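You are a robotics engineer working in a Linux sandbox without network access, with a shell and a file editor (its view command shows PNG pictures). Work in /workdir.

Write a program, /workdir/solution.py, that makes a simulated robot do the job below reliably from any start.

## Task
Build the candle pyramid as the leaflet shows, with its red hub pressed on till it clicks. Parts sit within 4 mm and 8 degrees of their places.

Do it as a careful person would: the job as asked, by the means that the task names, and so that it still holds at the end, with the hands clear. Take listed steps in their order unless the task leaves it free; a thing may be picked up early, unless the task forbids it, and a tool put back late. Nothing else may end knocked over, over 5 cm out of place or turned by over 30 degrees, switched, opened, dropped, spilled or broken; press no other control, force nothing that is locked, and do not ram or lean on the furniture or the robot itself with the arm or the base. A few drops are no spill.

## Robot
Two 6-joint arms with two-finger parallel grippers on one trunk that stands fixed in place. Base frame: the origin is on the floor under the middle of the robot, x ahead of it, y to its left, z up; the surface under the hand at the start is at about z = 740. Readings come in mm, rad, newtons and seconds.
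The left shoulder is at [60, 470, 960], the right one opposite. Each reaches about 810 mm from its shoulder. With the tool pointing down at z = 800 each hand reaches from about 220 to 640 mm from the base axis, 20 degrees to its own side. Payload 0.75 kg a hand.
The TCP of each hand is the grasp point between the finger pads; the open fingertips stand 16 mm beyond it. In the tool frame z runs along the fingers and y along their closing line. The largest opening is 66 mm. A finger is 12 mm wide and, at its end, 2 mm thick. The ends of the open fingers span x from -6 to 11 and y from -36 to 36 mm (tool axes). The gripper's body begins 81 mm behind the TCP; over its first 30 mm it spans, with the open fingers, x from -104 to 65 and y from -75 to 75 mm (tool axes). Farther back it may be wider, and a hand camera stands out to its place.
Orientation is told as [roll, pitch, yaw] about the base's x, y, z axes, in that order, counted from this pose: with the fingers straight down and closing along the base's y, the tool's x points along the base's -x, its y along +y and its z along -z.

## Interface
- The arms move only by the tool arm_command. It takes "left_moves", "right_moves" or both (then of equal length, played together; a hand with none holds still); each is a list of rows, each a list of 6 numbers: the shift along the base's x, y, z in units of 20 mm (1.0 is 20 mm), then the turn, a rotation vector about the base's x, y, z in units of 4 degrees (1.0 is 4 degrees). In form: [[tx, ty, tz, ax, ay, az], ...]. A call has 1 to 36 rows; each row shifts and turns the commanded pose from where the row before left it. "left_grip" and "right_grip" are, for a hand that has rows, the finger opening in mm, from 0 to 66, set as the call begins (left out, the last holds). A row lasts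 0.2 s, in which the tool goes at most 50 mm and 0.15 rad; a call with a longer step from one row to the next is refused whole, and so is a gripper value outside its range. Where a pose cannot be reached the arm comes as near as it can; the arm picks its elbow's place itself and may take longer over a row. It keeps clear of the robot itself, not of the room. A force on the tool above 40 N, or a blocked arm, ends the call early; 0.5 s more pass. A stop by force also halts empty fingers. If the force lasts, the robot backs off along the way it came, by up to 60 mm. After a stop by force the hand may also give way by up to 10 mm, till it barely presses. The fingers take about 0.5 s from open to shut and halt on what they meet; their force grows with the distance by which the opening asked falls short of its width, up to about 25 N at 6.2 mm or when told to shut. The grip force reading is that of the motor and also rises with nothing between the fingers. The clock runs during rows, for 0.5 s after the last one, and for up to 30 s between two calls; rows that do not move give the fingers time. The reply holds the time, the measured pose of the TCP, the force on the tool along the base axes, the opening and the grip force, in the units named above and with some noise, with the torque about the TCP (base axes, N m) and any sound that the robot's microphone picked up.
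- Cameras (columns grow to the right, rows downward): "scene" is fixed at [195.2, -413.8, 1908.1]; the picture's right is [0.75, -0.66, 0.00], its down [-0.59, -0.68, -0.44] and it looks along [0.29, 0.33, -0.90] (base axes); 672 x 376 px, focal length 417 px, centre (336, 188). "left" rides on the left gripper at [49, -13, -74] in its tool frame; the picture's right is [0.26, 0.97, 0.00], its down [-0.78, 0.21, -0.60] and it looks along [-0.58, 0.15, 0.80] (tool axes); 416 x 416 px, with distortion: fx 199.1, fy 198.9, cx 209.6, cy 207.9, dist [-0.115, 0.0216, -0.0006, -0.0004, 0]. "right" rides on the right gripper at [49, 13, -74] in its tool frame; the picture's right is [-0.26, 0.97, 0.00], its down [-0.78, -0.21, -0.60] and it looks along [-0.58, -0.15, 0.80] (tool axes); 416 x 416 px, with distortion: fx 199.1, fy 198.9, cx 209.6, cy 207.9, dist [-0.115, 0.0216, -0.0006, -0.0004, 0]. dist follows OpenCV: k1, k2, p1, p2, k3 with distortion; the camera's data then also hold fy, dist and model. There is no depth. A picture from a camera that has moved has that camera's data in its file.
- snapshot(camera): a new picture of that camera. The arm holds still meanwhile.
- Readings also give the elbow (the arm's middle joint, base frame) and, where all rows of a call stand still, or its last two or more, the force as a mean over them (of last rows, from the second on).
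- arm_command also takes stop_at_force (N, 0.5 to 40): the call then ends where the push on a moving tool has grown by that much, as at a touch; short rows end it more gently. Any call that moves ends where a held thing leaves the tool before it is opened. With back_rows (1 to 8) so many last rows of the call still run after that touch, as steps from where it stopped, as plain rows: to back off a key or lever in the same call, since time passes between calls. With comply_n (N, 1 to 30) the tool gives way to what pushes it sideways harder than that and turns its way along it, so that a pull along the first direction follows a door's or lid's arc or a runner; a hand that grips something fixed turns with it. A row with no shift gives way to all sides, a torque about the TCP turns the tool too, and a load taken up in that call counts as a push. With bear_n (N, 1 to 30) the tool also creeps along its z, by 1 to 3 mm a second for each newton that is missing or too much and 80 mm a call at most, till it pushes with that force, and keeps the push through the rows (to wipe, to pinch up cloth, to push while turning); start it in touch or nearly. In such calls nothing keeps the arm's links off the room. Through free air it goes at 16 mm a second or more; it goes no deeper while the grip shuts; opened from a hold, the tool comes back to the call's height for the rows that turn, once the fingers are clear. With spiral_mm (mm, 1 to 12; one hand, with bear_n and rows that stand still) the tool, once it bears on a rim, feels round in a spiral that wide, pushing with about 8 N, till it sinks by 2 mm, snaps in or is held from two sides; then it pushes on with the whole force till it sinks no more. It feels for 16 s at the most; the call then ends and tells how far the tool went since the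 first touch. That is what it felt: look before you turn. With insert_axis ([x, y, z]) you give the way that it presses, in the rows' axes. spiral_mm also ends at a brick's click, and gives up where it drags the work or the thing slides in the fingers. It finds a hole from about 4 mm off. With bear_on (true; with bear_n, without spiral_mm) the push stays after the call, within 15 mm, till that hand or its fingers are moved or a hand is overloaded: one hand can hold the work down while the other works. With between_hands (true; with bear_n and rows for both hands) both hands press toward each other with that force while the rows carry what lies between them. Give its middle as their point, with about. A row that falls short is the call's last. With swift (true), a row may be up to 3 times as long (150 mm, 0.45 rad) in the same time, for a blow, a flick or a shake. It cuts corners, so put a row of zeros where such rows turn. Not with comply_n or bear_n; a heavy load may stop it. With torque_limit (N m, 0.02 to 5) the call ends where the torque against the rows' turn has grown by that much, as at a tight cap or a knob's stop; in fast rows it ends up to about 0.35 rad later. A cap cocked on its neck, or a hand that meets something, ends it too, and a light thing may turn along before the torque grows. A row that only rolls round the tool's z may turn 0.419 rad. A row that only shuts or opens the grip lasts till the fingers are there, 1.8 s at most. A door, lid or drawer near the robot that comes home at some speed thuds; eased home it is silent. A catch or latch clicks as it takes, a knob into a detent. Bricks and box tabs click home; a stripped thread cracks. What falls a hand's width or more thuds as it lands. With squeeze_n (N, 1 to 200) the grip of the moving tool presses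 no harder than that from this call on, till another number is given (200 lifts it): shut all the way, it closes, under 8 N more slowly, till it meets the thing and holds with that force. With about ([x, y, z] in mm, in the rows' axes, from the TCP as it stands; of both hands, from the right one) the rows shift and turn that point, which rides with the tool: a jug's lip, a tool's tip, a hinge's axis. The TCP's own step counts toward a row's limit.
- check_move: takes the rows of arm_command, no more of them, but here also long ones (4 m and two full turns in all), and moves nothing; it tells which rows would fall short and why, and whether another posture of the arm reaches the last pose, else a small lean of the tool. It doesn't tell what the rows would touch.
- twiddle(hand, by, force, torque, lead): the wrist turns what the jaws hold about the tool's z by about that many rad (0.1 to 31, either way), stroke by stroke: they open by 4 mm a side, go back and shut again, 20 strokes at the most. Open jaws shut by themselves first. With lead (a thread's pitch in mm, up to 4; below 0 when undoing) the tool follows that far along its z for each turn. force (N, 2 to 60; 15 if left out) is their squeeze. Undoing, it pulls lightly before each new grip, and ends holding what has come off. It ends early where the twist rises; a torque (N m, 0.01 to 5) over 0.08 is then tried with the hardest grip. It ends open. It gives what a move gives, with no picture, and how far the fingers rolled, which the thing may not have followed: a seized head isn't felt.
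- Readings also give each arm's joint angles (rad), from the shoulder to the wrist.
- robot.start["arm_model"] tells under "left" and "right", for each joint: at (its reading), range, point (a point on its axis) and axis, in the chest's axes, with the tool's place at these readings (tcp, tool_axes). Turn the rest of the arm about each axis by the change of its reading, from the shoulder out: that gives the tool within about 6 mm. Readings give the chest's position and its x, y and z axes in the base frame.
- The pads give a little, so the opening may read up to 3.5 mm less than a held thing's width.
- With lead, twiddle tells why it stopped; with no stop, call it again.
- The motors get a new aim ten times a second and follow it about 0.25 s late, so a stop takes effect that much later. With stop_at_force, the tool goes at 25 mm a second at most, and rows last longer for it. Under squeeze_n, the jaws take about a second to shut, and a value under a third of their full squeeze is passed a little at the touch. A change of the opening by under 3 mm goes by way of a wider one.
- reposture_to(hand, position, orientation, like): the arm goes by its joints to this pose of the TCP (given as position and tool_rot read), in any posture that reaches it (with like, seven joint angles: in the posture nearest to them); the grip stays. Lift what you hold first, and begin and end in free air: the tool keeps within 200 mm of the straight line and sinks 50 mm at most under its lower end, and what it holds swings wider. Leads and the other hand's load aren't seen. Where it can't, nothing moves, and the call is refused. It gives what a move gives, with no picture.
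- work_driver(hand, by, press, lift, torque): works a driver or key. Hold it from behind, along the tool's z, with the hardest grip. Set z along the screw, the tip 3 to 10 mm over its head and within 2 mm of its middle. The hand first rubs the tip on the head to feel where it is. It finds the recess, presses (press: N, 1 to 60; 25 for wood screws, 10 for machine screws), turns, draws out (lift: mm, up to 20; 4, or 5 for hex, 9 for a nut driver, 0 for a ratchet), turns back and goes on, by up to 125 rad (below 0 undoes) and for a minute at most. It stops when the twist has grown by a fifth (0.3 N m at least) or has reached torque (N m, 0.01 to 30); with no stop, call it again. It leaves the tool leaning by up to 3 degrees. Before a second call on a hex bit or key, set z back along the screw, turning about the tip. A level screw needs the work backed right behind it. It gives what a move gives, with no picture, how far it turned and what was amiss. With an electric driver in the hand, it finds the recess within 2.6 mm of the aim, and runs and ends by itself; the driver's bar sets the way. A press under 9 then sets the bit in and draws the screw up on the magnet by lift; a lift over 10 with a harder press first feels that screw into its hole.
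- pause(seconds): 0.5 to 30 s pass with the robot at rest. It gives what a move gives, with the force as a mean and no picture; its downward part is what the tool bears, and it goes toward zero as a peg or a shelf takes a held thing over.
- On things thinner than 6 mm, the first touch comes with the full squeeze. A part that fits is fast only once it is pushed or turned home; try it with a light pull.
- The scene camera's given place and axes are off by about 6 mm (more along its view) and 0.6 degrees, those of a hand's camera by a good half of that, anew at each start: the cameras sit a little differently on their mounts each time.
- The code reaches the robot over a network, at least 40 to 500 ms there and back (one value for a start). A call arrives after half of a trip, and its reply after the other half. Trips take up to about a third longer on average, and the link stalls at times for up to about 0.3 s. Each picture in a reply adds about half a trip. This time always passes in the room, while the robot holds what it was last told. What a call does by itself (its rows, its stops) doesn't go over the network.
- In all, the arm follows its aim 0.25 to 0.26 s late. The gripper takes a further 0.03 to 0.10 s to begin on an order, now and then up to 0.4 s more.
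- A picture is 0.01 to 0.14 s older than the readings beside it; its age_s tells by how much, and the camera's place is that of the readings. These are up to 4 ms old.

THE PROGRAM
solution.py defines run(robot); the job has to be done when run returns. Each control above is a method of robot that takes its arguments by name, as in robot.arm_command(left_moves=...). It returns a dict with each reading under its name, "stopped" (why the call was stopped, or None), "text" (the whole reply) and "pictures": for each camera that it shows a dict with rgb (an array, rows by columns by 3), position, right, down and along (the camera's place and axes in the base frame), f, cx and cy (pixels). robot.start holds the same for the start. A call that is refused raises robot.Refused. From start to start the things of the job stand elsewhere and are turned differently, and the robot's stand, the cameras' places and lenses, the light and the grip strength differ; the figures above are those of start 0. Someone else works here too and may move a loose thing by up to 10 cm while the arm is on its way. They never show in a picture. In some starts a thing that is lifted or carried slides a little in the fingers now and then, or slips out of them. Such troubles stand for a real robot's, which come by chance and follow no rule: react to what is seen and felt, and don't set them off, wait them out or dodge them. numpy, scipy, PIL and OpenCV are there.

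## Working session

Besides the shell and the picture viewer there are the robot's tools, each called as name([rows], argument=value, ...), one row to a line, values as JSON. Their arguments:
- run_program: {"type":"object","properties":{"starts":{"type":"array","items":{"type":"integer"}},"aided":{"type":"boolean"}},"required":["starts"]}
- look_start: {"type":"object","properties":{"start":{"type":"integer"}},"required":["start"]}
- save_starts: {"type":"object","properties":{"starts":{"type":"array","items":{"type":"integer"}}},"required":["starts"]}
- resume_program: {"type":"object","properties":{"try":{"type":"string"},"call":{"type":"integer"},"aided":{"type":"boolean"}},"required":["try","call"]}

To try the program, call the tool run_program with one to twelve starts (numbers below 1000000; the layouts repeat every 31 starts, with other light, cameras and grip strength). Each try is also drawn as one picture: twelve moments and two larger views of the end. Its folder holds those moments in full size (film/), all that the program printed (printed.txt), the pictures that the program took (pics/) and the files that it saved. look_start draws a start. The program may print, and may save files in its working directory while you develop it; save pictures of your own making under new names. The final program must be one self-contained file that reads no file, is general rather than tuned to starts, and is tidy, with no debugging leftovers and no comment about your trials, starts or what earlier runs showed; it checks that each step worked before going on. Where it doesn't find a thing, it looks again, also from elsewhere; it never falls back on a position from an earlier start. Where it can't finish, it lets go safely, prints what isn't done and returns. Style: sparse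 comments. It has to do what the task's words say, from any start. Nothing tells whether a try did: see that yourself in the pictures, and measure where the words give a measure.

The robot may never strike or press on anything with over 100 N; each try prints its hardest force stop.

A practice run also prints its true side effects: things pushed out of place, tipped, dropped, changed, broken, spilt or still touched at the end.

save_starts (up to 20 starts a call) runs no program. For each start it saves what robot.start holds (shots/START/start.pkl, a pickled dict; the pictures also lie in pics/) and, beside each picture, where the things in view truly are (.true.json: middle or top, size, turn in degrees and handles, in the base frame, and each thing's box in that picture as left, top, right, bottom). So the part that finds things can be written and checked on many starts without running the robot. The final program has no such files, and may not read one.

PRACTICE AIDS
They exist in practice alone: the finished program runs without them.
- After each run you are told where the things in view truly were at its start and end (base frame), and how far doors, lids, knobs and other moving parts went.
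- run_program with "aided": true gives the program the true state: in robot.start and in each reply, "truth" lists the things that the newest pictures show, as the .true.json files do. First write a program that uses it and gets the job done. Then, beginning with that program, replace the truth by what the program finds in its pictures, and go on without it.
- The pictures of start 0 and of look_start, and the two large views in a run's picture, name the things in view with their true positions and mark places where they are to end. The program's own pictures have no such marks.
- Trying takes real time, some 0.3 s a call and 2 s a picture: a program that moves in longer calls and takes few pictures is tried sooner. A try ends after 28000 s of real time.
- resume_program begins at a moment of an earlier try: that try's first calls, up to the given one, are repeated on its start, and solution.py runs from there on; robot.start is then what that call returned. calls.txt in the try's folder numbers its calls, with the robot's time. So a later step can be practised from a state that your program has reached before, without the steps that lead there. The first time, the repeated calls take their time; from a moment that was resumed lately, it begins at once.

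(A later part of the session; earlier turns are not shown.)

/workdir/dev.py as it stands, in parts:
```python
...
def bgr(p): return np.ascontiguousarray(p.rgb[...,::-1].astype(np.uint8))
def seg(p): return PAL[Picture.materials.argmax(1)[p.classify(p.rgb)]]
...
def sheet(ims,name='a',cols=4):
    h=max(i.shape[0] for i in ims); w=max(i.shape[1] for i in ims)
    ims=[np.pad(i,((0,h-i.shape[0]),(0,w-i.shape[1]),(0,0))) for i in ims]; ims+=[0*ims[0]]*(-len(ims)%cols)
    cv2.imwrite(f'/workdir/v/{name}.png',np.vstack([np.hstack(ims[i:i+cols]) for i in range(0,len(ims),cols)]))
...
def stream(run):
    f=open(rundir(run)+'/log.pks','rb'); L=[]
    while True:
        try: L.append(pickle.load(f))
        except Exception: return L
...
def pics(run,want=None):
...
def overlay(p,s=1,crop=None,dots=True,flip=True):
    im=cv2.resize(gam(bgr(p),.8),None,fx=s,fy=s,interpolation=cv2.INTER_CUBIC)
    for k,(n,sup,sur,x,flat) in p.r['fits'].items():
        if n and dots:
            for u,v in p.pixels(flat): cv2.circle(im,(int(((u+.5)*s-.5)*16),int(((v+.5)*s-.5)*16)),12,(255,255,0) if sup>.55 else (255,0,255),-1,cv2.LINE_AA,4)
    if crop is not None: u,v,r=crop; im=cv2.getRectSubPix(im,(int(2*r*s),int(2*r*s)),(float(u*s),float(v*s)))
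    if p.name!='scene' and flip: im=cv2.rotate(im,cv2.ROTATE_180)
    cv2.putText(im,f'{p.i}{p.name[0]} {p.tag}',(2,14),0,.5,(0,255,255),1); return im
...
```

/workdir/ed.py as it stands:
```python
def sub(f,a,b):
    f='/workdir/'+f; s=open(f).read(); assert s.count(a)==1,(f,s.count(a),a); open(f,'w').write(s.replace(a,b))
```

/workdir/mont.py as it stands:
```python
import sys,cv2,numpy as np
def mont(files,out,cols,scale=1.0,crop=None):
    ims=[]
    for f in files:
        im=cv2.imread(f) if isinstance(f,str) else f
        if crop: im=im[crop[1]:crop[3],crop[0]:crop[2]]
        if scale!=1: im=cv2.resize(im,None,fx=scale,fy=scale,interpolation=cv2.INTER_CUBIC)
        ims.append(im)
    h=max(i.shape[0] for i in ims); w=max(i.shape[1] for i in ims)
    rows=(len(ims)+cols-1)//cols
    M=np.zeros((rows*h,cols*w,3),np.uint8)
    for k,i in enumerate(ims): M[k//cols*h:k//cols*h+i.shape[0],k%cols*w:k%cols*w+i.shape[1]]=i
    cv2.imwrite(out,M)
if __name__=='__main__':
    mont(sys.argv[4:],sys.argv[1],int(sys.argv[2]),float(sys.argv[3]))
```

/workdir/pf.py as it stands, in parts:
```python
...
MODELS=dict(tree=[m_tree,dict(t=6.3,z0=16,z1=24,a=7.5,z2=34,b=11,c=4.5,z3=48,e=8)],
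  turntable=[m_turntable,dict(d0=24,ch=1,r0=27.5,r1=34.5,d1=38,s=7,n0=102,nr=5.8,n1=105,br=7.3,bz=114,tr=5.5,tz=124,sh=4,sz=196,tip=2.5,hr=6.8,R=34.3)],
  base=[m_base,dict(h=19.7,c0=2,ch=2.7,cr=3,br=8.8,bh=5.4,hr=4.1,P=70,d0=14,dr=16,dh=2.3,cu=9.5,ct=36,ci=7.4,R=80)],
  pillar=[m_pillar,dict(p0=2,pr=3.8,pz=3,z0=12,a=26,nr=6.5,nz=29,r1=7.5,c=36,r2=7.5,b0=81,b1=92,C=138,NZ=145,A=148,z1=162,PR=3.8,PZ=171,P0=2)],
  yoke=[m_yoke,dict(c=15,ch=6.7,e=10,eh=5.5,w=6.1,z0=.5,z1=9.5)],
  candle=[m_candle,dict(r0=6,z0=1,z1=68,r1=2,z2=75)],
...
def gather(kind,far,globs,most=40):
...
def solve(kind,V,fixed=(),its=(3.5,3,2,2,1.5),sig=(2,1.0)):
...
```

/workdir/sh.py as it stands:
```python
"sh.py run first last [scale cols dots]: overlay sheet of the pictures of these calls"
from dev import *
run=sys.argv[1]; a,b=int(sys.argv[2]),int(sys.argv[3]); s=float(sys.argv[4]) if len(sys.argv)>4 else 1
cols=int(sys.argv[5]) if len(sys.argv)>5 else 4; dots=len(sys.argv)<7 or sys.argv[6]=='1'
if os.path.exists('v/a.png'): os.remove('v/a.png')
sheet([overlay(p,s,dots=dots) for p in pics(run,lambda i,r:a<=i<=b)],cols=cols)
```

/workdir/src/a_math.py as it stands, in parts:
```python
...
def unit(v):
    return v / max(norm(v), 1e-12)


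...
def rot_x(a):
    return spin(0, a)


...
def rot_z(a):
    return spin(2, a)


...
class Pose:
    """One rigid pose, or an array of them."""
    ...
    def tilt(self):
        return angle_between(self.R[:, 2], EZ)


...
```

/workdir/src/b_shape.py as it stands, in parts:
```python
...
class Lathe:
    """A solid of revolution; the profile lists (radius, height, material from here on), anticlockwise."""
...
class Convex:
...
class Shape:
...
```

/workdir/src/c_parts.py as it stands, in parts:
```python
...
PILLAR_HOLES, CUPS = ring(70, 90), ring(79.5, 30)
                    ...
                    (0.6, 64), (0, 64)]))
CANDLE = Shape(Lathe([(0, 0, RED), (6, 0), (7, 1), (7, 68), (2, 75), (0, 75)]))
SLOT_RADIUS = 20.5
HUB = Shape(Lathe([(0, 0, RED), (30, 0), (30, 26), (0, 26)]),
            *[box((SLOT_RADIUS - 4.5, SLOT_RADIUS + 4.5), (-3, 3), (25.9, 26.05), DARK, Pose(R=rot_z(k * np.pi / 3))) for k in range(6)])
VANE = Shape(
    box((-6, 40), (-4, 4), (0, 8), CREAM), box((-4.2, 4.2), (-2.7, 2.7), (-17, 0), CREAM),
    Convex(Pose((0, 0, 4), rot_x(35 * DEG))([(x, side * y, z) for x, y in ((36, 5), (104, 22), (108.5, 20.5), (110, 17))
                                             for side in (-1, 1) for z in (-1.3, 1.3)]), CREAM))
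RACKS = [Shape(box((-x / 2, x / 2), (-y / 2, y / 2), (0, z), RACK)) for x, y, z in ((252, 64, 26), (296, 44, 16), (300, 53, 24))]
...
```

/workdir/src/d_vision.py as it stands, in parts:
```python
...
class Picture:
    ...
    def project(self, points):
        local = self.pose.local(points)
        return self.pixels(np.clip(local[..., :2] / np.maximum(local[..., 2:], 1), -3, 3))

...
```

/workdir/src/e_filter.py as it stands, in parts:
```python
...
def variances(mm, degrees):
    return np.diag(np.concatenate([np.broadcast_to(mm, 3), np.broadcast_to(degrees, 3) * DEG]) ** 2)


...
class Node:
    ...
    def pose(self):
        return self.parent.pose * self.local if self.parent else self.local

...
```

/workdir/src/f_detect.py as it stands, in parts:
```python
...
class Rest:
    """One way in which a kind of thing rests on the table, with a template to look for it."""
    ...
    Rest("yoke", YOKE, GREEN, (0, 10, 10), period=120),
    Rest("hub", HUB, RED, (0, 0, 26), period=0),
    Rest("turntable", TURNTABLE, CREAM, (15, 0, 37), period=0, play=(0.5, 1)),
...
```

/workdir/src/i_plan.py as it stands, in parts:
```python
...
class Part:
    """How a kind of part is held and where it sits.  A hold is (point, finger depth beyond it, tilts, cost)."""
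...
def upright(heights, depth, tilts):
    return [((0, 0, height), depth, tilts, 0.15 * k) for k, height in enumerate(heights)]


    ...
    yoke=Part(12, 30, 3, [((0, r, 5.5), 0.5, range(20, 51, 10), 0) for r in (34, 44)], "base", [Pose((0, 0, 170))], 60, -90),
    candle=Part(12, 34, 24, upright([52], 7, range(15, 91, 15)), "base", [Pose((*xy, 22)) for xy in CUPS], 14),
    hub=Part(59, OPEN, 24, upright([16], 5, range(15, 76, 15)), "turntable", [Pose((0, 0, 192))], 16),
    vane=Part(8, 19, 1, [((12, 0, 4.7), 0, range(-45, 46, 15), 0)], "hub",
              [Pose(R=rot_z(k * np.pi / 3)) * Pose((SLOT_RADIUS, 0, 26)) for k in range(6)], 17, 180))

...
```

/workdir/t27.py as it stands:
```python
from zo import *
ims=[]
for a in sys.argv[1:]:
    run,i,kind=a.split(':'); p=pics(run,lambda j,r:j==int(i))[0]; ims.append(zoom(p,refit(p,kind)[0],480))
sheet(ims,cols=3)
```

```bash
cd /workdir; cat > zz.py <<'EOF'
"zz.py scale half dots run:call:kind ...: crops round a body (held one preferred), with the recorded outlines"
from dev import *
s=float(sys.argv[1]); half=float(sys.argv[2]); dots=sys.argv[3]=='1'; ims=[]
if os.path.exists('v/a.png'): os.remove('v/a.png')
for a in sys.argv[4:]:
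    run,call,kind=a.split(':'); p=pics(run,lambda i,r:i==int(call))[0]
    B=sorted([b for b in p.bodies if b[0]==kind],key=lambda b:(b[4] not in HANDS,b[4] is None))[0]
    u,v=p.project(B[2](np.array([0,0,0.]) if kind!='hub' else np.array([0,0,20.])))
    ims.append(overlay(p,s,(u,v,half),dots))
sheet(ims,cols=int(1500//(2*half*s)))
EOF
python zz.py 4 60 0 024_start2:389:vane 024_start2:390:vane 024_start2:397:vane 024_start24:459:vane 024_start24:460:vane 024_start24:515:vane
```

```text
(no output)
```

View /workdir/v/a.png

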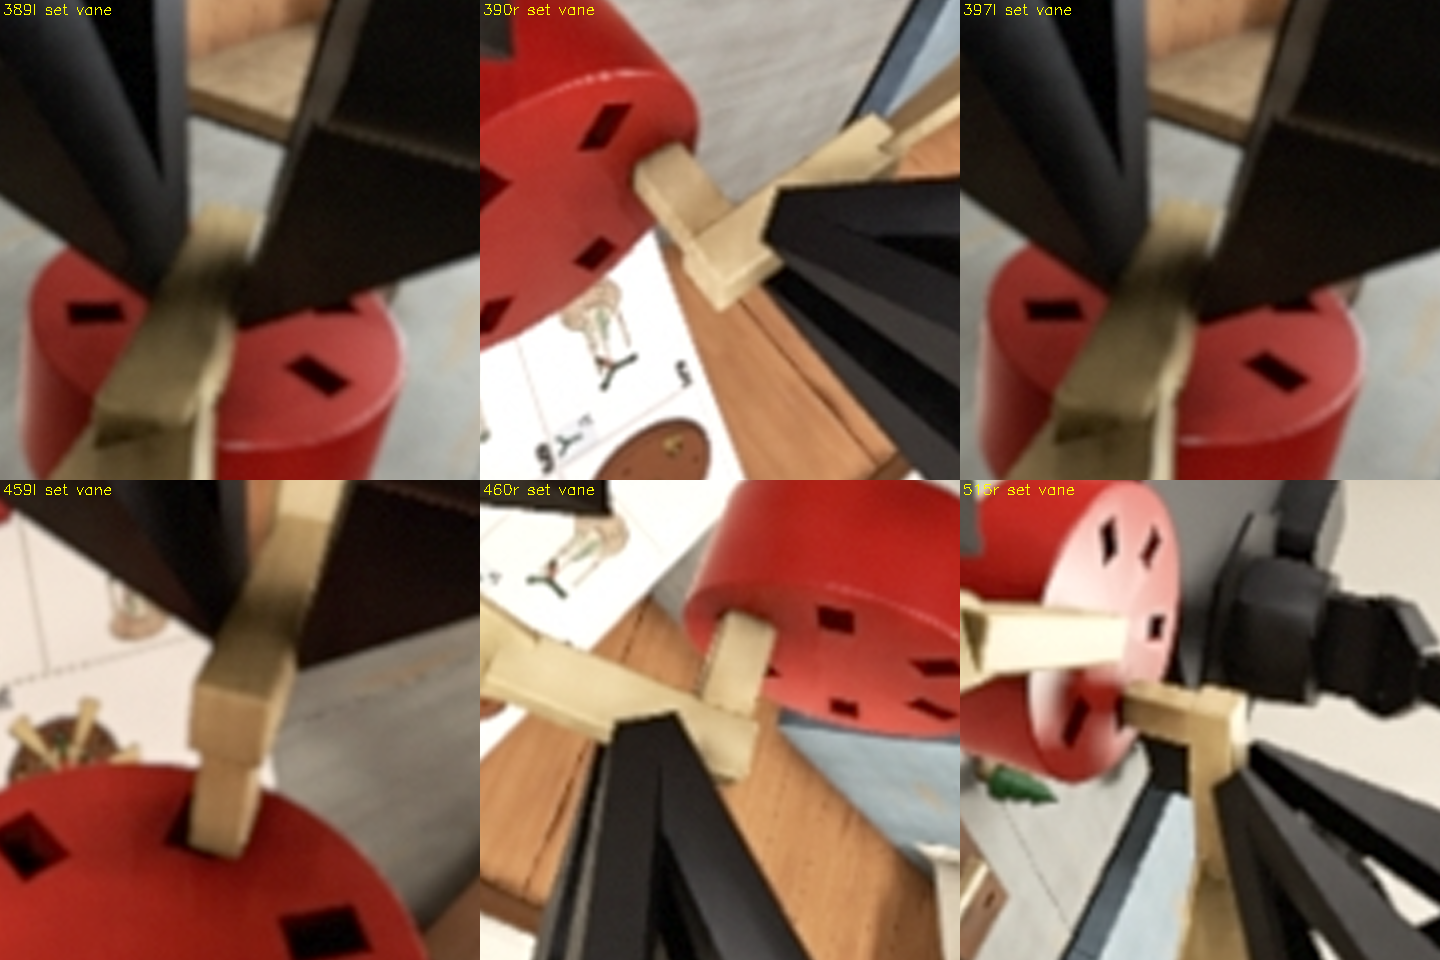

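```bash
cd /workdir; (python pf.py vane,h 260 '024_*' &  python pf.py hub,r 260 '024_*'; wait); (python pf.py candle 260 '024_*' & python pf.py yoke 260 '024_*'; wait); rm -f v/a.png; python t27.py 024_start2:389:vane 024_start2:390:vane 024_start24:459:vane 024_start24:460:vane 024_start24:460:hub 024_start24:413:hub
```

```text
vane 40 views support 0.87 x0=-5.7(0.09) w=4.3(0.04) pl=4.4(0.06) pw=3.0(0.06) pz=16.2(0.14) zc=4.6(0.08) roll=11.7(0.09) xa=35.0(0.45) ya=5.7(0.12) xb=102.8(0.28) yb=21.3(0.10) xc=107.3(0.31) yc=19.7(0.23) yd=15.4(0.29) t=1.4(0.08)
hub 40 views support 0.90 c0=1.9(0.22) c1=0.6(0.05) h=26.2(0.20) R=20.0(0.02) l=4.3(0.02) w=2.9(0.02)
candle 40 views support 0.90 r0=6.2(0.11) z0=1.4(0.18) z1=67.9(0.24) r1=3.0(0.09) z2=75.1(0.20)
yoke 40 views support 0.88 c=15.5(0.05) ch=6.9(0.06) e=11.5(0.03) eh=6.2(0.03) w=6.8(0.04) z0=1.0(0.07) z1=9.2(0.06)
```

View /workdir/v/a.png

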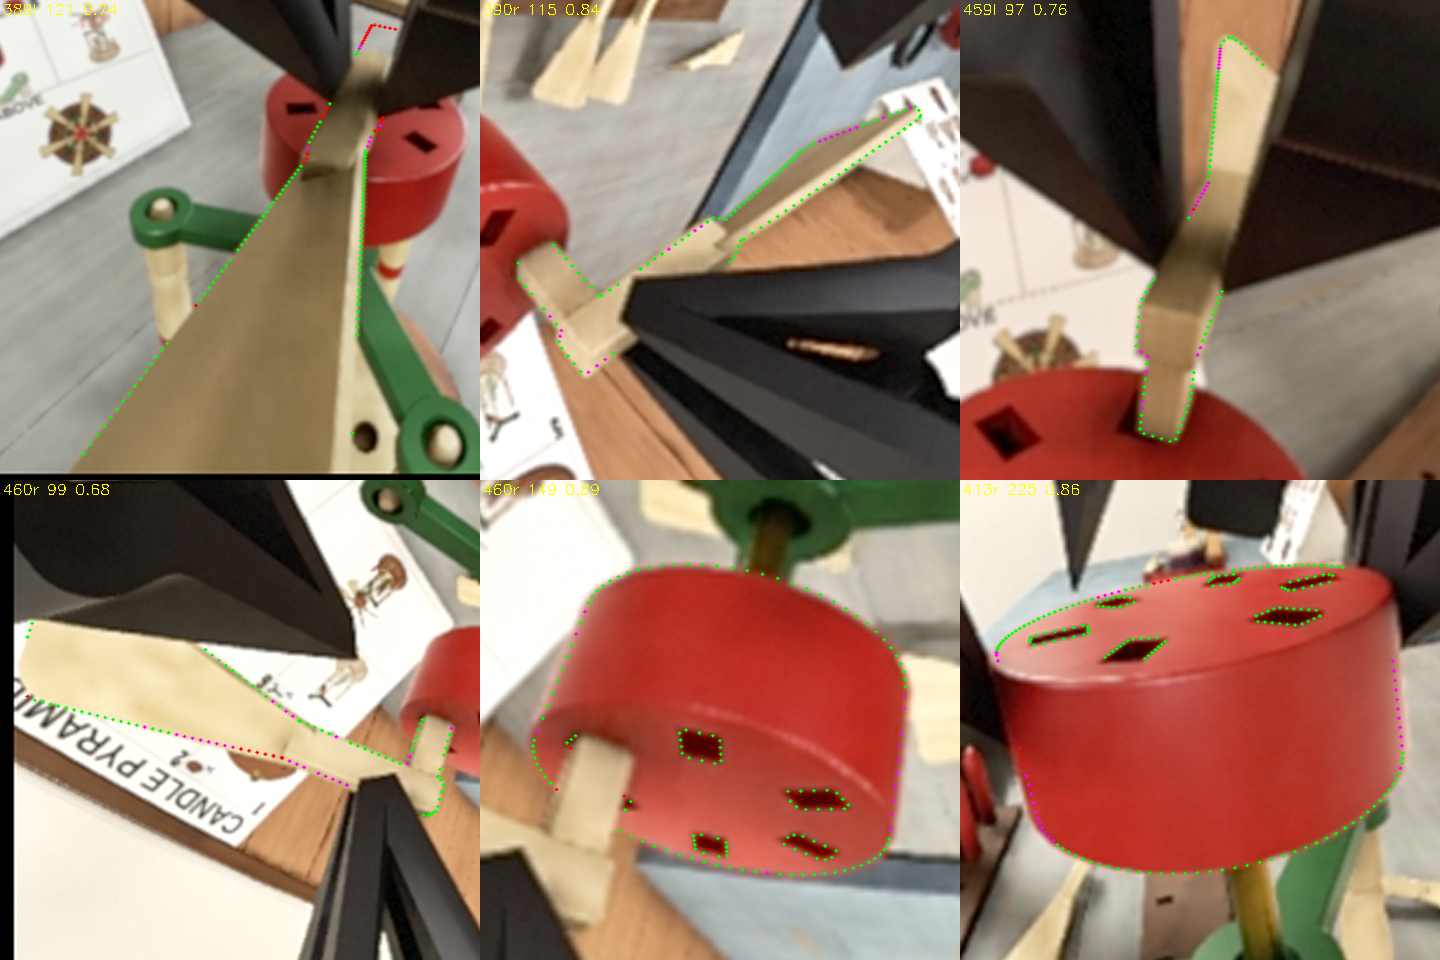

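```bash
cd /workdir; python - <<'EOF'
from dev import *
seen={}
for r in ('024_start0','024_start2','024_start24'):
    for i,e in enumerate(x for x in stream(r) if x[0]!='pic'):
        for t in e[2].get('truth') or []:
            k=t['name']
            if k not in seen or ('hub' in k and (r,round(t['centre'][2])) not in seen and not 760<t['centre'][2]<960): seen[k]=1; seen[r,round(t['centre'][2])]=1; print(r,i,{a:b for a,b in t.items() if a!='box'})
EOF
grep -h "closed" runs/024*/out.txt | awk '{printf "%s ",$3}'
```

```text
024_start0 0 {'name': 'pyramid base', 'centre': [484.0, 4.0, 760.0], 'size': [200.0, 200.0, 40.0], 'yaw': -85.0, 'tilt': 0, 'foot_top_z': [740.0, 780.0]}
024_start0 0 {'name': 'turntable', 'centre': [579.0, -512.0, 835.0], 'size': [104.0, 104.0, 208.0], 'yaw': 41.0, 'tilt': 25, 'foot_top_z': [711.0, 959.0]}
024_start0 0 {'name': 'little fir tree', 'centre': [380.0, 163.0, 772.0], 'size': [28.0, 28.0, 64.0], 'yaw': -178.0, 'tilt': 0, 'foot_top_z': [740.0, 804.0]}
024_start0 0 {'name': 'pyramid candle', 'centre': [323.0, 427.0, 782.0], 'size': [14.0, 14.0, 75.0], 'yaw': -94.0, 'tilt': 0, 'foot_top_z': [745.0, 820.0]}
024_start0 0 {'name': 'turned pillar', 'centre': [504.0, -216.0, 841.0], 'size': [16.0, 16.0, 174.0], 'yaw': -76.0, 'tilt': 0, 'foot_top_z': [754.0, 928.0]}
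024_start0 0 {'name': 'three-armed yoke', 'centre': [366.0, -220.0, 745.0], 'size': [145.0, 128.0, 10.0], 'yaw': -88.0, 'tilt': 0, 'foot_top_z': [740.0, 750.0]}
024_start0 0 {'name': 'pyramid vane', 'centre': [579.0, 436.0, 747.0], 'size': [116.0, 36.0, 35.0], 'yaw': -12.0, 'tilt': 36, 'foot_top_z': [713.0, 781.0]}
13.0 14.7 14.2 14.4 12.5 12.6 62.9 8.2 8.5 13.0 14.7 14.6 14.4 12.6 12.4 61.1 7.8 7.8 12.7 14.2 14.3 14.4 12.7 12.5 62.7 8.1 8.0 
```

```bash
cd /workdir; cat > t32.py <<'EOF'
from pf import *
V=gather('hub',420,['024_*','023_*','022_*','021_*'],400)
R=[]
for p,x,x0,rest in V:
    if x.p[2]<745 and abs(x.tilt())<.03:
        f=Fit(p,[(HUB,x)]+rest,0,variances(1.5,1)+np.pad(np.outer(*[unit(x.p-p.pose.p)*15]*2),(0,3)))
        if f.support>.7:
            c=f.pose((0,0,20))-p.pose.p; R.append((norm(c),(760-p.pose.p[2])/c[2],p.tag=='',f.count))
R=np.array(R)
for k in (1,0): print(np.round(R[R[:,2]==k][:,:2],3).T)
def m_hub(d): return Shape(Lathe([(0,0,RED),(d['r0'],0),(d['r1'],2),(d['r2'],8),(30,14),(d['r3'],20),(d['r4'],d['h']-1.5),(d['r5'],d['h']),(0,d['h'])]),
            *[box((d['R']-d['l'],d['R']+d['l']),(-d['w'],d['w']),(d['h']-.1,d['h']+.05),DARK,Pose(R=rot_z(k*np.pi/3))) for k in range(6)])
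MODELS['hub']=[m_hub,dict(r0=28.5,r1=30,r2=30,r3=30,r4=30,r5=29,h=26,R=20,l=4.3,w=2.9)]
solve('hub',gather('hub',200,['024_*'],50))
EOF
python t32.py; python zz.py 2.4 100 1 024_start24:413:hub 024_start24:414:hub 024_start24:422:hub 024_start24:432:hub 024_start24:433:hub 024_start2:345:hub
```

```text
[[318.2  341.25 229.02 383.04 301.39 328.07 353.04 357.2  284.35 356.25 286.5  226.48 296.56 258.72 311.   330.24 381.76 229.07 239.67 365.12 289.32 374.75 255.99]
 [  1.03   1.03   1.04   1.03   1.03   1.02   1.02   1.03   1.03   1.03   1.03   1.04   1.04   1.04   1.03   1.04   1.04   1.04   1.04   1.02   1.03   1.02   1.04]]
[[ 96.96 110.36  99.51 108.56 133.69 105.87  93.77 128.14 136.58]
 [  1.01   1.01   1.01   1.01   1.01   1.01   1.01   1.01   1.01]]
hub 50 views support 0.94 r0=27.4(0.08) r1=30.2(0.03) r2=30.4(0.05) r3=30.3(0.07) r4=30.5(0.03) r5=29.7(0.04) h=26.5(0.05) R=20.1(0.02) l=4.3(0.02) w=2.9(0.02)
```

View /workdir/v/a.png

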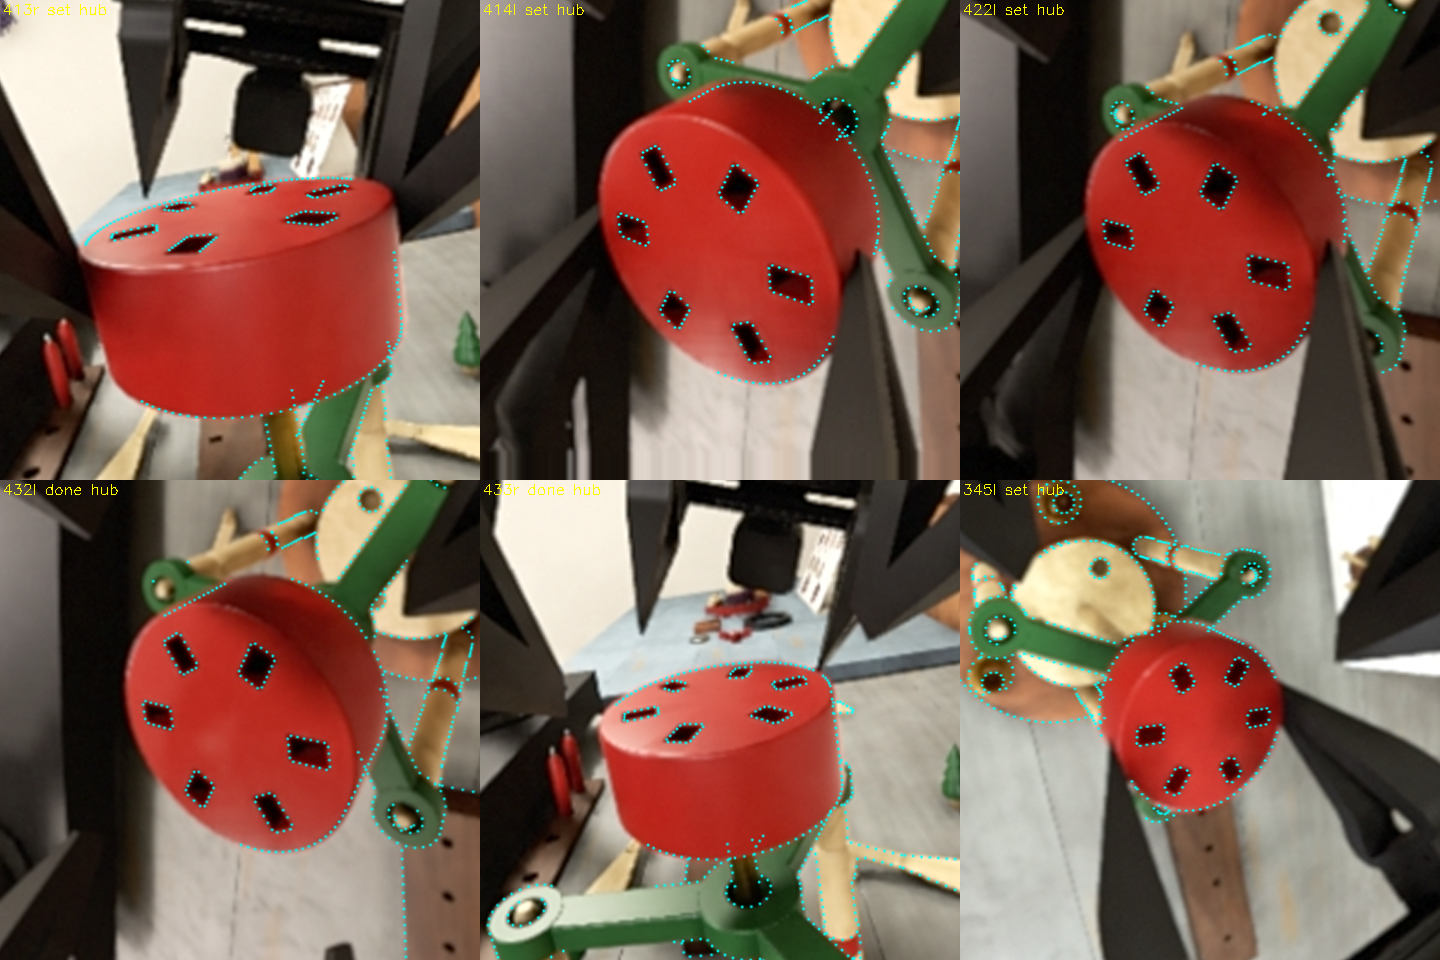

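```bash
cd /workdir; cat > t32.py <<'EOF'
from pf import *
def m_vane(d): return Shape(box((d['x0'],d['x1']),(-d['w'],d['w']),(0,d['h']),CREAM),
    Convex([(sx*a+d['px'],sy*b,z) for a,b,z in ((d['pl'],d['pw'],0),(d['pl'],d['pw'],-d['pz']+3),(d['tl'],d['tw'],-d['pz'])) for sx in(-1,1) for sy in (-1,1)],CREAM),
    Convex(Pose((0,0,d['zc']),rot_x(d['roll']*3*DEG))([(x,sd*y,z) for x,y in ((d['xa'],d['ya']),(d['xb'],d['yb']),(d['xc'],d['yc']),(d['x0']+116,d['yd'])) for sd in (-1,1) for z in (-d['t'],d['t'])]),CREAM))
MODELS['vane']=[m_vane,dict(x0=-6,x1=40,w=4.3,h=9,px=0,pl=4.3,pw=2.9,tl=3.9,tw=2.6,pz=16.5,zc=4.5,roll=35/3,xa=35,ya=5.7,xb=103,yb=21.3,xc=107.5,yc=19.7,yd=15.5,t=1.4)]
V=gather('vane',float(sys.argv[1]),['024_*'],90)
solve('vane',V,('px',),its=(3,3,2,2,2,1.5),sig=(4,2))
EOF
python t32.py 170 & python t32.py 300; wait
```

```text
vane 90 views support 0.90 x0=-5.7(0.07) x1=38.7(0.26) w=4.3(0.03) h=9.2(0.07) pl=4.5(0.06) pw=2.9(0.06) tl=4.2(0.11) tw=3.0(0.06) pz=16.3(0.14) zc=4.8(0.06) roll=11.6(0.08) xa=33.1(0.26) ya=5.8(0.07) xb=102.4(0.26) yb=21.2(0.08) xc=107.1(0.25) yc=19.6(0.19) yd=15.2(0.23) t=1.2(0.06)
vane 90 views support 0.88 x0=-5.7(0.06) x1=38.4(0.21) w=4.2(0.03) h=9.1(0.06) pl=4.5(0.05) pw=2.9(0.04) tl=4.3(0.09) tw=3.0(0.05) pz=16.2(0.11) zc=4.8(0.05) roll=11.6(0.07) xa=33.6(0.31) ya=5.7(0.08) xb=102.8(0.28) yb=21.1(0.09) xc=107.0(0.24) yc=19.7(0.18) yd=15.3(0.23) t=1.3(0.05)
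```

```bash
cd /workdir; python - <<'EOF'
from ed import sub
sub('src/c_parts.py','''SLOT_RADIUS = 20.5
HUB = Shape(Lathe([(0, 0, RED), (30, 0), (30, 26), (0, 26)]),
            *[box((SLOT_RADIUS - 4.5, SLOT_RADIUS + 4.5), (-3, 3), (25.9, 26.05), DARK, Pose(R=rot_z(k * np.pi / 3))) for k in range(6)])
VANE = Shape(
    box((-6, 40), (-4, 4), (0, 8), CREAM), box((-4.2, 4.2), (-2.7, 2.7), (-17, 0), CREAM),
    Convex(Pose((0, 0, 4), rot_x(35 * DEG))([(x, side * y, z) for x, y in ((36, 5), (104, 22), (108.5, 20.5), (110, 17))
                                             for side in (-1, 1) for z in (-1.3, 1.3)]), CREAM))''',
'''SLOTS = [Pose(R=rot_z(k * np.pi / 3)) * Pose((21.1, 0, 28)) for k in range(6)]
HUB = Shape(Lathe([(0, 0, RED), (29, 0), (32, 2.2), (32, 26.8), (31.3, 28), (0, 28)]),
            *[box((-4.55, 4.55), (-3.05, 3.05), (-0.1, 0.05), DARK, slot) for slot in SLOTS])
VANE = Shape(
    box((-5.7, 38.5), (-4.3, 4.3), (0, 9.2), CREAM), box((-4.4, 4.4), (-2.95, 2.95), (-16.4, 0), CREAM),
    Convex(Pose((0, 0, 4.8), rot_x(35 * DEG))([(x, side * y, z) for x, y in ((33.3, 5.8), (102.6, 21.2), (107.1, 19.6), (110.3, 15.3))
                                               for side in (-1, 1) for z in (-1.25, 1.25)]), CREAM))''')
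sub('src/c_parts.py','(0, 0, RED), (6, 0), (7, 1), (7, 68), (2, 75), (0, 75)','(0, 0, RED), (6.1, 0), (7, 1.3), (7, 68), (2.9, 75), (0, 75)')
sub('src/f_detect.py','Rest("hub", HUB, RED, (0, 0, 26), period=0)','Rest("hub", HUB, RED, (0, 0, 28), period=0)')
sub('src/i_plan.py','''[Pose((*xy, 22)) for xy in CUPS], 14)''','''[Pose((*xy, 23.8)) for xy in CUPS], 12.7)''')
sub('src/i_plan.py','''    hub=Part(59, OPEN, 24, upright([16], 5, range(15, 76, 15)), "turntable", [Pose((0, 0, 192))], 16),
    vane=Part(8, 19, 1, [((12, 0, 4.7), 0, range(-45, 46, 15), 0)], "hub",
              [Pose(R=rot_z(k * np.pi / 3)) * Pose((SLOT_RADIUS, 0, 26)) for k in range(6)], 17, 180))''',
'''    hub=Part(62.5, OPEN, 24, upright([16], 6, range(30, 76, 15)), "turntable", [Pose((0, 0, 195))], 13),
    vane=Part(8, 19, 1, [((x, 0, 5), 0, range(-60, 61, 15), x / 30) for x in (3, 14)], "hub", SLOTS, 16.4, 180))''')
EOF
for s in 0 2 24; do echo == $s; sed '/checkpoint/q' runs/024_start$s/out.txt | sed 's/np\.[a-z0-9]*//g' | cut -c1-330; done
```

```text
== 0
5 scene discover 4.3s [('base', 0, 482, 9, 0.91), ('leaflet', 1, 699, -65, 1.0), ('yoke', 2, 348, -215, 0.98), ('hub', 3, 351, -337, 1.0), ('turntable', 5, 566, -463, 0.85), ('rack', 7, 311, 305, 0.99)] unsure ba0.3 le0.4 yo0.4 hu0.4 tu0.2 ra0.4 ra ra pi pi pi tr tr tr ca ca ca va va va va va va
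7 left discover 2.6s [('rack', 8, 465, 291, 0.88), ('pillar', 9, 490, 216, 0.67), ('tree', 10, 377, 162, 1.0), ('candle', 12, 318, 431, 1.0), ('candle', 12, 306, 396, 1.0), ('vane', 13, 391, 298, 0.89), ('vane', 14, 454, 267, 0.83), ('vane', 13, 527, 451, 0.83), ('vane', 14, 454, 369, 0.75)] unsure yo0.3 hu0.4 tu0.2 ra0.3 ra0.3 
10 right discover 1.2s [('rack', 6, 523, -313, 0.84), ('pillar', 9, 500, -215, 0.88), ('pillar', 9, 521, -303, 0.94), ('pillar', 9, 510, -259, 0.91), ('vane', 13, 636, 195, 0.98)] unsure ra0.4 ra0.3 ra0.2 pi0.3 pi0.3 pi0.3 tr0.1 tr tr ca0.2 ca0.1 ca va0.3 va0.2 va0.2 va0.1 va0.4 va
13 left discover 1.4s [('tree', 10, 343, 297, 1.0), ('candle', 12, 308, 348, 1.0), ('vane', 14, 455, 216, 0.67)] unsure ra0.4 ra0.2 pi0.3 pi0.3 pi0.3 tr0.1 tr0.3 tr ca0.4 ca0.1 va0.4 va0.4 va0.3 va0.1
15 left discover 0.7s [('rack', 8, 421, 680, 0.92)] unsure yo0.3 ra0.4 ra0.3 pi0.3 pi0.3 pi0.3 tr0.1 tr0.4 tr ca0.4 ca0.1 va0.4 va0.2
17 right discover 1.1s [('rack', 6, 526, -316, 1.0)] unsure ra0.4 ra0.4 tr0.1 tr0.4 tr ca0.4 ca0.1 va0.4 va0.2
19 right discover 0.6s [] unsure ra0.4 tr0.1 tr0.4 tr ca0.4 ca0.1 va0.4 va0.2
21 left discover 1.0s [] unsure ra0.4 tr0.1 tr ca0.1 va0.4 va0.3
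23 right discover 1.2s [('tree', 10, 291, 74, 1.0)] unsure ra0.4 tr0.4 tr0.4 ca0.1
25 left discover 0.9s [] unsure ra0.2 tr0.4 ca0.4
27 left discover 0.0s [] unsure 
== checkpoint 27 t=78 cpu 22
== 2
5 scene discover 3.9s [('base', 0, 407, -51, 0.96), ('leaflet', 1, 679, 5, 1.0), ('yoke', 2, 332, -253, 1.0), ('hub', 3, 293, -464, 1.0), ('turntable', 5, 560, -451, 0.93), ('rack', 7, 249, 181, 0.97)] unsure ba0.3 le0.4 yo0.4 hu0.4 tu0.3 ra0.4 ra ra pi pi pi tr tr tr ca ca ca va va va va va va
7 left discover 3.6s [('rack', 8, 443, 240, 0.91), ('candle', 12, 243, 267, 1.0), ('candle', 12, 248, 221, 0.96), ('vane', 13, 527, 378, 1.0), ('vane', 13, 634, 144, 0.98), ('vane', 14, 427, 115, 0.94), ('vane', 14, 431, 216, 0.84)] unsure hu0.4 tu0.2 ra0.4 ra0.3 ra pi pi pi tr tr tr ca0.2 ca0.2 ca va0.4 va0.4 va0.3 va0.2 va va
10 right discover 1.5s [('rack', 6, 489, -378, 0.94), ('pillar', 9, 488, -323, 0.99), ('pillar', 9, 487, -278, 0.99)] unsure hu0.4 tu0.3 ra0.4 ra0.3 pi0.4 pi0.4 pi tr tr tr ca0.2 ca0.2 ca va va
13 left discover 2.1s [('tree', 10, 332, 263, 1.0), ('candle', 12, 237, 308, 1.0), ('vane', 13, 352, 386, 0.88), ('vane', 14, 432, 263, 0.75)] unsure hu0.4 tu0.3 ra0.4 ra0.3 pi0.4 pi0.4 pi tr0.1 tr tr ca0.2 ca0.3 ca0.1 va0.3 va0.1
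15 right discover 1.2s [('pillar', 9, 491, -369, 0.99)] unsure ra0.4 pi0.4 tr0.1 tr tr ca0.2 ca0.3 ca0.1 va0.3 va0.1
18 left discover 0.7s [] unsure ra0.4 pi0.4 tr0.1 tr tr ca0.2 ca0.3 ca0.1 va0.3 va0.3
20 right discover 0.4s [] unsure ra0.4 pi0.4 tr0.1 tr tr ca0.2 ca0.3 ca0.1
22 left discover 0.5s [] unsure tu0.2 ra0.4 tr0.1 tr tr ca0.2 ca0.3 ca0.1
24 right discover 1.2s [] unsure tu0.4 ra0.4 tr0.1 tr tr ca0.2 ca0.3 ca0.1
27 left discover 1.2s [] unsure ba0.3 tu0.4 ra0.4 tr0.1 tr tr ca0.2 ca0.3 ca0.1
30 right discover 0.9s [] unsure ba0.3 tu0.4 ra0.4 tr0.1 tr tr ca0.2 ca0.3 ca0.1
32 right discover 1.9s [] unsure ba0.3 ra0.4 tr0.1 tr tr ca0.2 ca0.3 ca0.1
34 right discover 0.3s [('tree', 10, 240, 22, 0.94)] unsure tr0.1 tr0.2 tr ca0.2 ca0.3 ca0.1
37 left discover 0.1s [] unsure tr0.1 tr0.2 tr ca0.3 ca0.4 ca0.2
39 right discover 0.1s [] unsure tr0.1 tr ca0.3 ca0.4 ca0.2
41 right discover 0.1s [] unsure tr0.1 tr ca0.3 ca0.4 ca0.2
43 left discover 0.1s [] unsure tr0.1 tr ca0.3 ca0.2
45 right discover 0.1s [] unsure tr0.1 tr ca0.3 ca0.2
48 left discover 0.1s [] unsure tr0.1 tr ca0.3 ca0.2
50 right discover 0.1s [] unsure tr0.1 tr ca0.3 ca0.2
52 left discover 0.1s [] unsure tr0.1 tr ca0.3 ca0.2
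54 left discover 0.1s [] unsure tr0.1 tr ca0.3 ca0.2
56 right discover 0.1s [] unsure tr0.1 tr ca0.3 ca0.2
== checkpoint 56 t=194 cpu 34
== 24
5 scene discover 4.4s [('base', 0, 429, 1, 0.96), ('leaflet', 1, 628, 23, 1.0), ('yoke', 2, 275, -272, 1.0), ('hub', 3, 482, -491, 1.0), ('turntable', 4, 254, -426, 0.89), ('rack', 7, 212, 245, 1.0), ('rack', 8, 383, 297, 0.95)] unsure ba0.3 le0.4 yo0.4 hu0.4 tu0.3 ra0.4 ra0.3 ra pi pi pi tr tr tr ca ca ca va va va va va va
7 left discover 1.6s [('rack', 6, 508, -302, 0.96), ('pillar', 9, 487, -205, 0.65), ('tree', 10, 597, 282, 1.0), ('candle', 12, 208, 328, 1.0), ('candle', 12, 208, 283, 0.92), ('vane', 13, 488, 219, 0.93)] unsure yo0.4 hu0.4 tu0.3 ra0.4 ra0.3 pi0.0 pi pi tr0.2 tr tr ca0.0 ca0.0 ca va0.3 va va va va va
10 right discover 1.0s [('pillar', 9, 498, -290, 0.96), ('pillar', 9, 489, -245, 0.95)] unsure hu0.4 tu0.3 ra0.4 pi0.0 pi0.3 pi0.3 tr0.2 tr tr ca0.0 ca0.0 ca va va va va va
13 left discover 1.6s [('vane', 13, 446, 509, 0.69)] unsure hu0.4 tu0.3 ra0.4 pi0.0 pi0.3 pi0.3 tr tr ca0.0 ca0.0 ca va0.1 va va va va
15 right discover 1.1s [] unsure ra0.4 tr tr ca0.0 ca0.0 ca va0.1 va va va va
17 left discover 0.5s [('vane', 14, 363, 377, 0.85)] unsure ra0.4 tr tr ca0.0 ca0.0 ca va0.4 va0.2 va va va
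19 right discover 0.6s [] unsure ra0.4 tr tr ca0.0 ca0.0 ca va0.4 va0.2 va va va
21 right discover 1.4s [] unsure ra0.4 tr tr ca0.0 ca0.0 ca va0.4 va0.2 va va va
23 left discover 1.0s [('tree', 10, 308, 369, 1.0), ('candle', 12, 218, 389, 1.0)] unsure ra0.4 tr0.2 tr ca0.1 ca0.1 ca0.1 va0.3 va0.3 va va va
25 left discover 1.2s [('vane', 13, 357, 382, 0.79), ('vane', 14, 365, 332, 0.83)] unsure ra0.4 tr0.2 tr ca0.2 ca0.1 ca0.2 va0.1 va0.2 va va
27 left discover 1.4s [('vane', 13, 360, 333, 0.72)] unsure ra0.4 tr ca0.3 ca0.2 ca0.2 va0.2 va0.1 va va
29 right discover 1.7s [] unsure ra0.4 tr ca0.3 ca0.2 ca0.2 va0.2 va0.1 va va
31 right discover 0.5s [] unsure ra0.4 tr ca0.3 ca0.2 ca0.2 va0.2 va0.1 va va
33 right discover 1.2s [] unsure ra0.4 tr ca0.3 ca0.2 ca0.2 va0.2 va0.1 va va
35 left discover 0.4s [] unsure ra0.4 tr ca0.3 ca0.2 ca0.2 va0.2 va0.1 va va
37 left discover 0.3s [] unsure ra0.4 tr ca0.3 ca0.2 ca0.2 va0.2 va0.1 va va
39 right discover 1.9s [] unsure ra0.4 tr ca0.3 ca0.2 ca0.2 va0.2 va0.1 va va
42 left discover 1.3s [('vane', 14, 365, 379, 0.92), ('vane', 14, 365, 328, 0.95)] unsure ra0.4 tr ca0.3 ca0.2 ca0.2 va0.3 va0.3 va va
44 left discover 0.6s [] unsure ra0.4 tr ca0.3 ca0.2 ca0.2 va va
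47 left discover 0.7s [] unsure ra0.4 tr ca0.3 ca0.2 ca0.2 va va
49 right discover 1.1s [] unsure ra0.4 tr ca0.3 ca0.2 ca0.2 va va
51 left discover 1.4s [] unsure ra0.4 tr ca0.3 ca0.2 ca0.2 va va
54 right discover 2.2s [] unsure ra0.4 tr ca0.3 ca0.2 ca0.2 va va
== checkpoint 54 t=168 cpu 42
```

```bash
cd /workdir; python sh.py 024_start24 7 54 0.62 6 1
```

```text
(no output)
```

View /workdir/v/a.png

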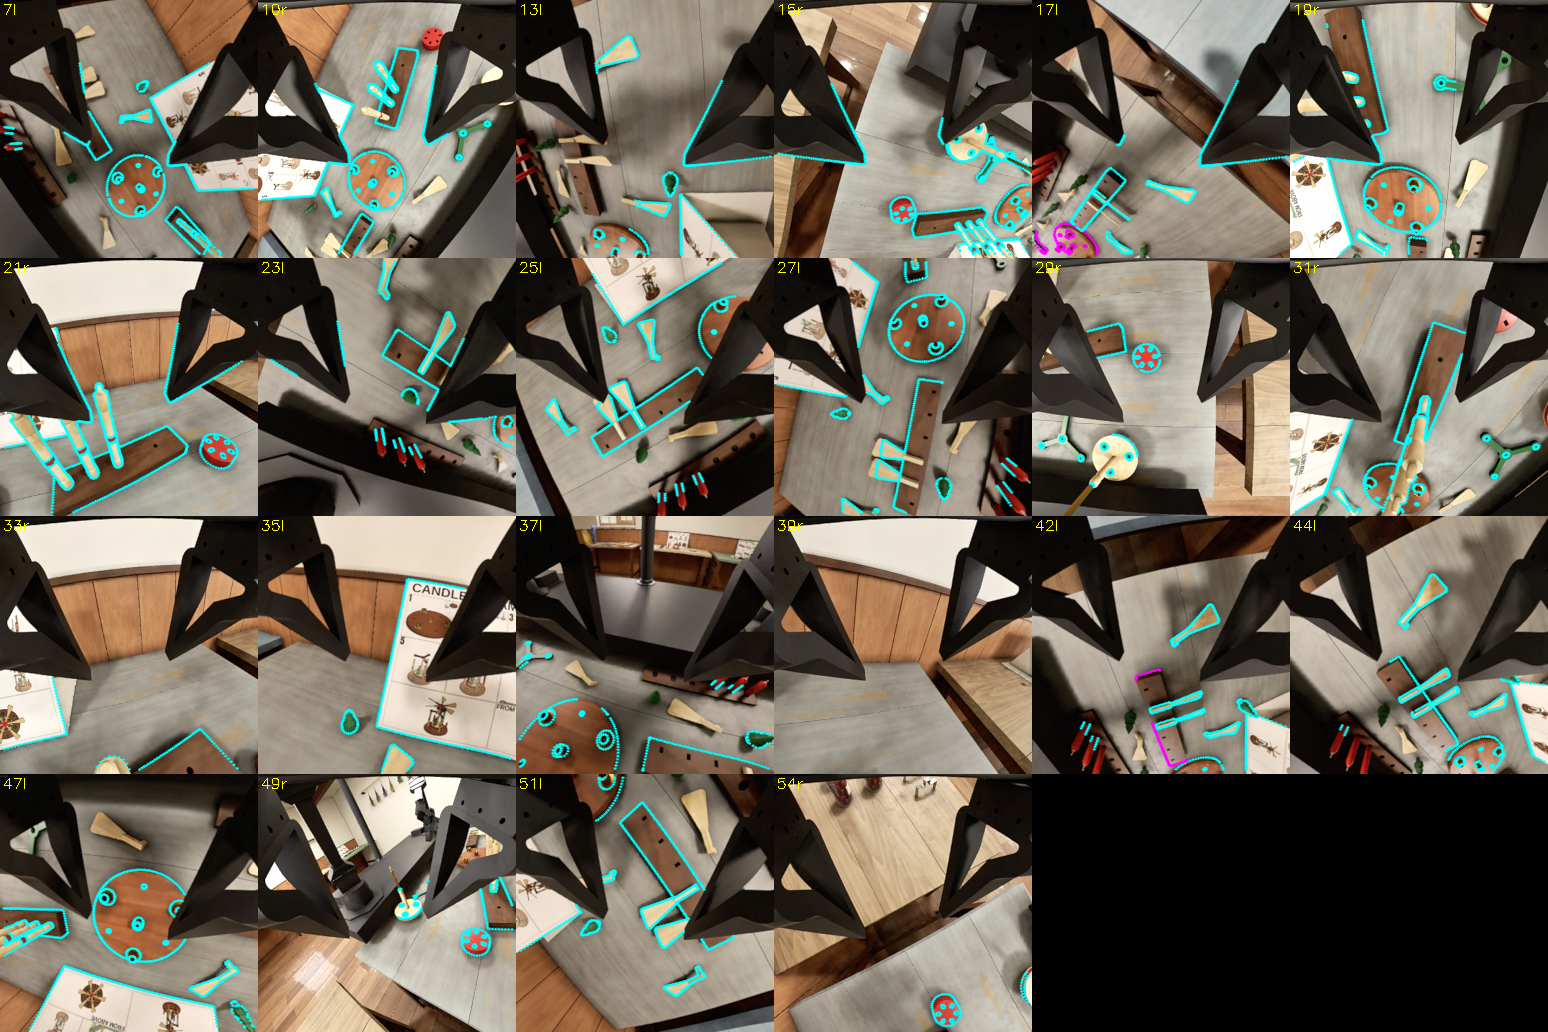

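```bash
cd /workdir; cat > t33.py <<'EOF'
from dev import *
if os.path.exists('v/a.png'): os.remove('v/a.png')
ims=[]
for a in sys.argv[1:]:
    run,i=a.split(':'); p=pics(run,lambda j,r:j==int(i))[0]; ims+=[cv2.rotate(x,cv2.ROTATE_180) for x in (bgr(p),seg(p))]; print(p.white)
sheet(ims,cols=4)
EOF
python t33.py 024_start24:47 024_start24:51 024_start24:37 024_start24:25; cat col.py train.py
```

```text
[147.2  135.   117.43]
[147.97 136.   118.62]
[146.43 134.   116.25]
[148.93 137.   119.98]
"col.py glob...: labelled colours from close-ups"
from dev import *
rng=np.random.default_rng(0)
for run in (r[5:] for g in sys.argv[1:] for r in sorted(glob.glob('runs/'+g))):
    X=[];Y=[]; P=pics(run,lambda i,r:r['name']!='scene' and r['tag']!=''); P=[P[i] for i in rng.permutation(len(P))[:36]]
    for p in P:
        good={k:f for k,f in p.r['fits'].items() if isinstance(k,int) and f[0]>60 and f[1]>.45 and norm(f[3][0]-p.pose.p)<330}
        if not good: continue
        sc=[(p.bodies[k][1],Pose(*f[3])) for k,f in good.items()]; sc+=[(s,x) for s,x in p.solids if not any(x is p.bodies[k][2] for k in good)]
        uv=np.stack(np.meshgrid(np.arange(0,416,2),np.arange(0,416,2)),-1); d,o,m=(a.reshape(208,208) for a in cast(sc,p.pose.p,p.rays(uv)))
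        rgb=p.rgb[::2,::2]/p.white; far=cv2.erode((m!=BLACK).astype('u1'),np.ones((7,7)))>0
        for mat in (WOOD,BRASS,CREAM,RED,GREEN,RACK):
            for k in range(len(good)):
                mask=((m==mat)&(o==k)).astype('u1'); inner=cv2.erode(mask,np.array([[0,1,0],[1,1,1],[0,1,0]],'u1'))>0; deep=cv2.erode(mask,np.ones((9,9)))>0
                x=rgb[inner&far&(~deep|(rng.random(deep.shape)<.15))]; x=x[rng.permutation(len(x))[:400]]; X.append(x); Y.append(np.full(len(x),mat))
    if X: np.savez(f'near_{run}.npz',X=np.vstack(X),Y=np.concatenate(Y)); print(run,np.bincount(np.concatenate(Y)))
from dev import *
D=[np.load(f) for f in glob.glob('col_*.npz')]; X=np.vstack([d['X'] for d in D]); Y=np.concatenate([d['Y'] for d in D]); Y[Y==DARK]=ANY
D=[np.load(f) for f in glob.glob('near_*.npz')]; XN=np.vstack([d['X'] for d in D]); YN=np.concatenate([d['Y'] for d in D])
rng=np.random.default_rng(0); rows=[]; TX=[];TY=[]
for m,K in ((TABLE,3),(WOOD,3),(BRASS,4),(CREAM,5),(RED,4),(GREEN,5),(RACK,2),(BLACK,2),(PALE,1)):
    x=X[Y==m]; n=len(x)
    if m==PALE: x=x[x.min(1)>1.0]
    x=x[rng.integers(len(x),size=20000)]
    if (YN==m).sum()>3000: x[::2]=XN[YN==m][rng.integers((YN==m).sum(),size=10000)]
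    TX.append(x[:4000]); TY.append(np.full(4000,m))
    x=colour_features(x*np.exp(rng.normal(-.03,.13,(len(x),1))+rng.normal(0,.015,x.shape)))
    o=np.argsort(x[:,2]); mu=np.array([x[c].mean(0) for c in np.array_split(o,K)]); s=np.tile(x.std(0),(K,1)); w=np.ones(K)/K
    for it in range(60):
        d=(((x[:,None]-mu)/s)**2).sum(2); r=w*(1+d/6)**-4.5/s.prod(1); r/=r.sum(1,keepdims=True); u=r*9/(6+d)
        mu=u.T@x/u.sum(0)[:,None]; s=np.sqrt(np.einsum('nk,nkd->kd',u,(x[:,None]-mu)**2)/r.sum(0)[:,None]+.03**2); w=r.mean(0)
    print(NAMES[m],n); rows+=[(m,w[k],*mu[k],*s[k]) for k in range(K)]
txt='COLOURS = [\n'+''.join('    (%s, %.2f, (%.2f, %.2f, %.2f), (%.2f, %.2f, %.2f)),\n'%(NAMES[r[0]],*r[1:]) for r in rows)+']\n'; print(txt); open('colours.txt','w').write(txt)
def table(x):
    P=np.zeros((len(x),10))
    for m,w,*r in rows: P[:,m]+=w*(1+(((x-r[:3])/r[3:])**2).sum(1)/6)**-4.5/np.prod(r[3:])
    return P/P.sum(1,keepdims=True)
TX=np.vstack(TX); TY=np.concatenate(TY); P=table(colour_features(TX)); p=Picture.__new__(Picture); p.white=np.ones(3); Q=Picture.materials[p.classify(TX)]
for m in sorted(set(TY)): print('%6s'%NAMES[m],P[TY==m].mean(0).round(2),'old %.2f'%Q[TY==m,m].mean())
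```

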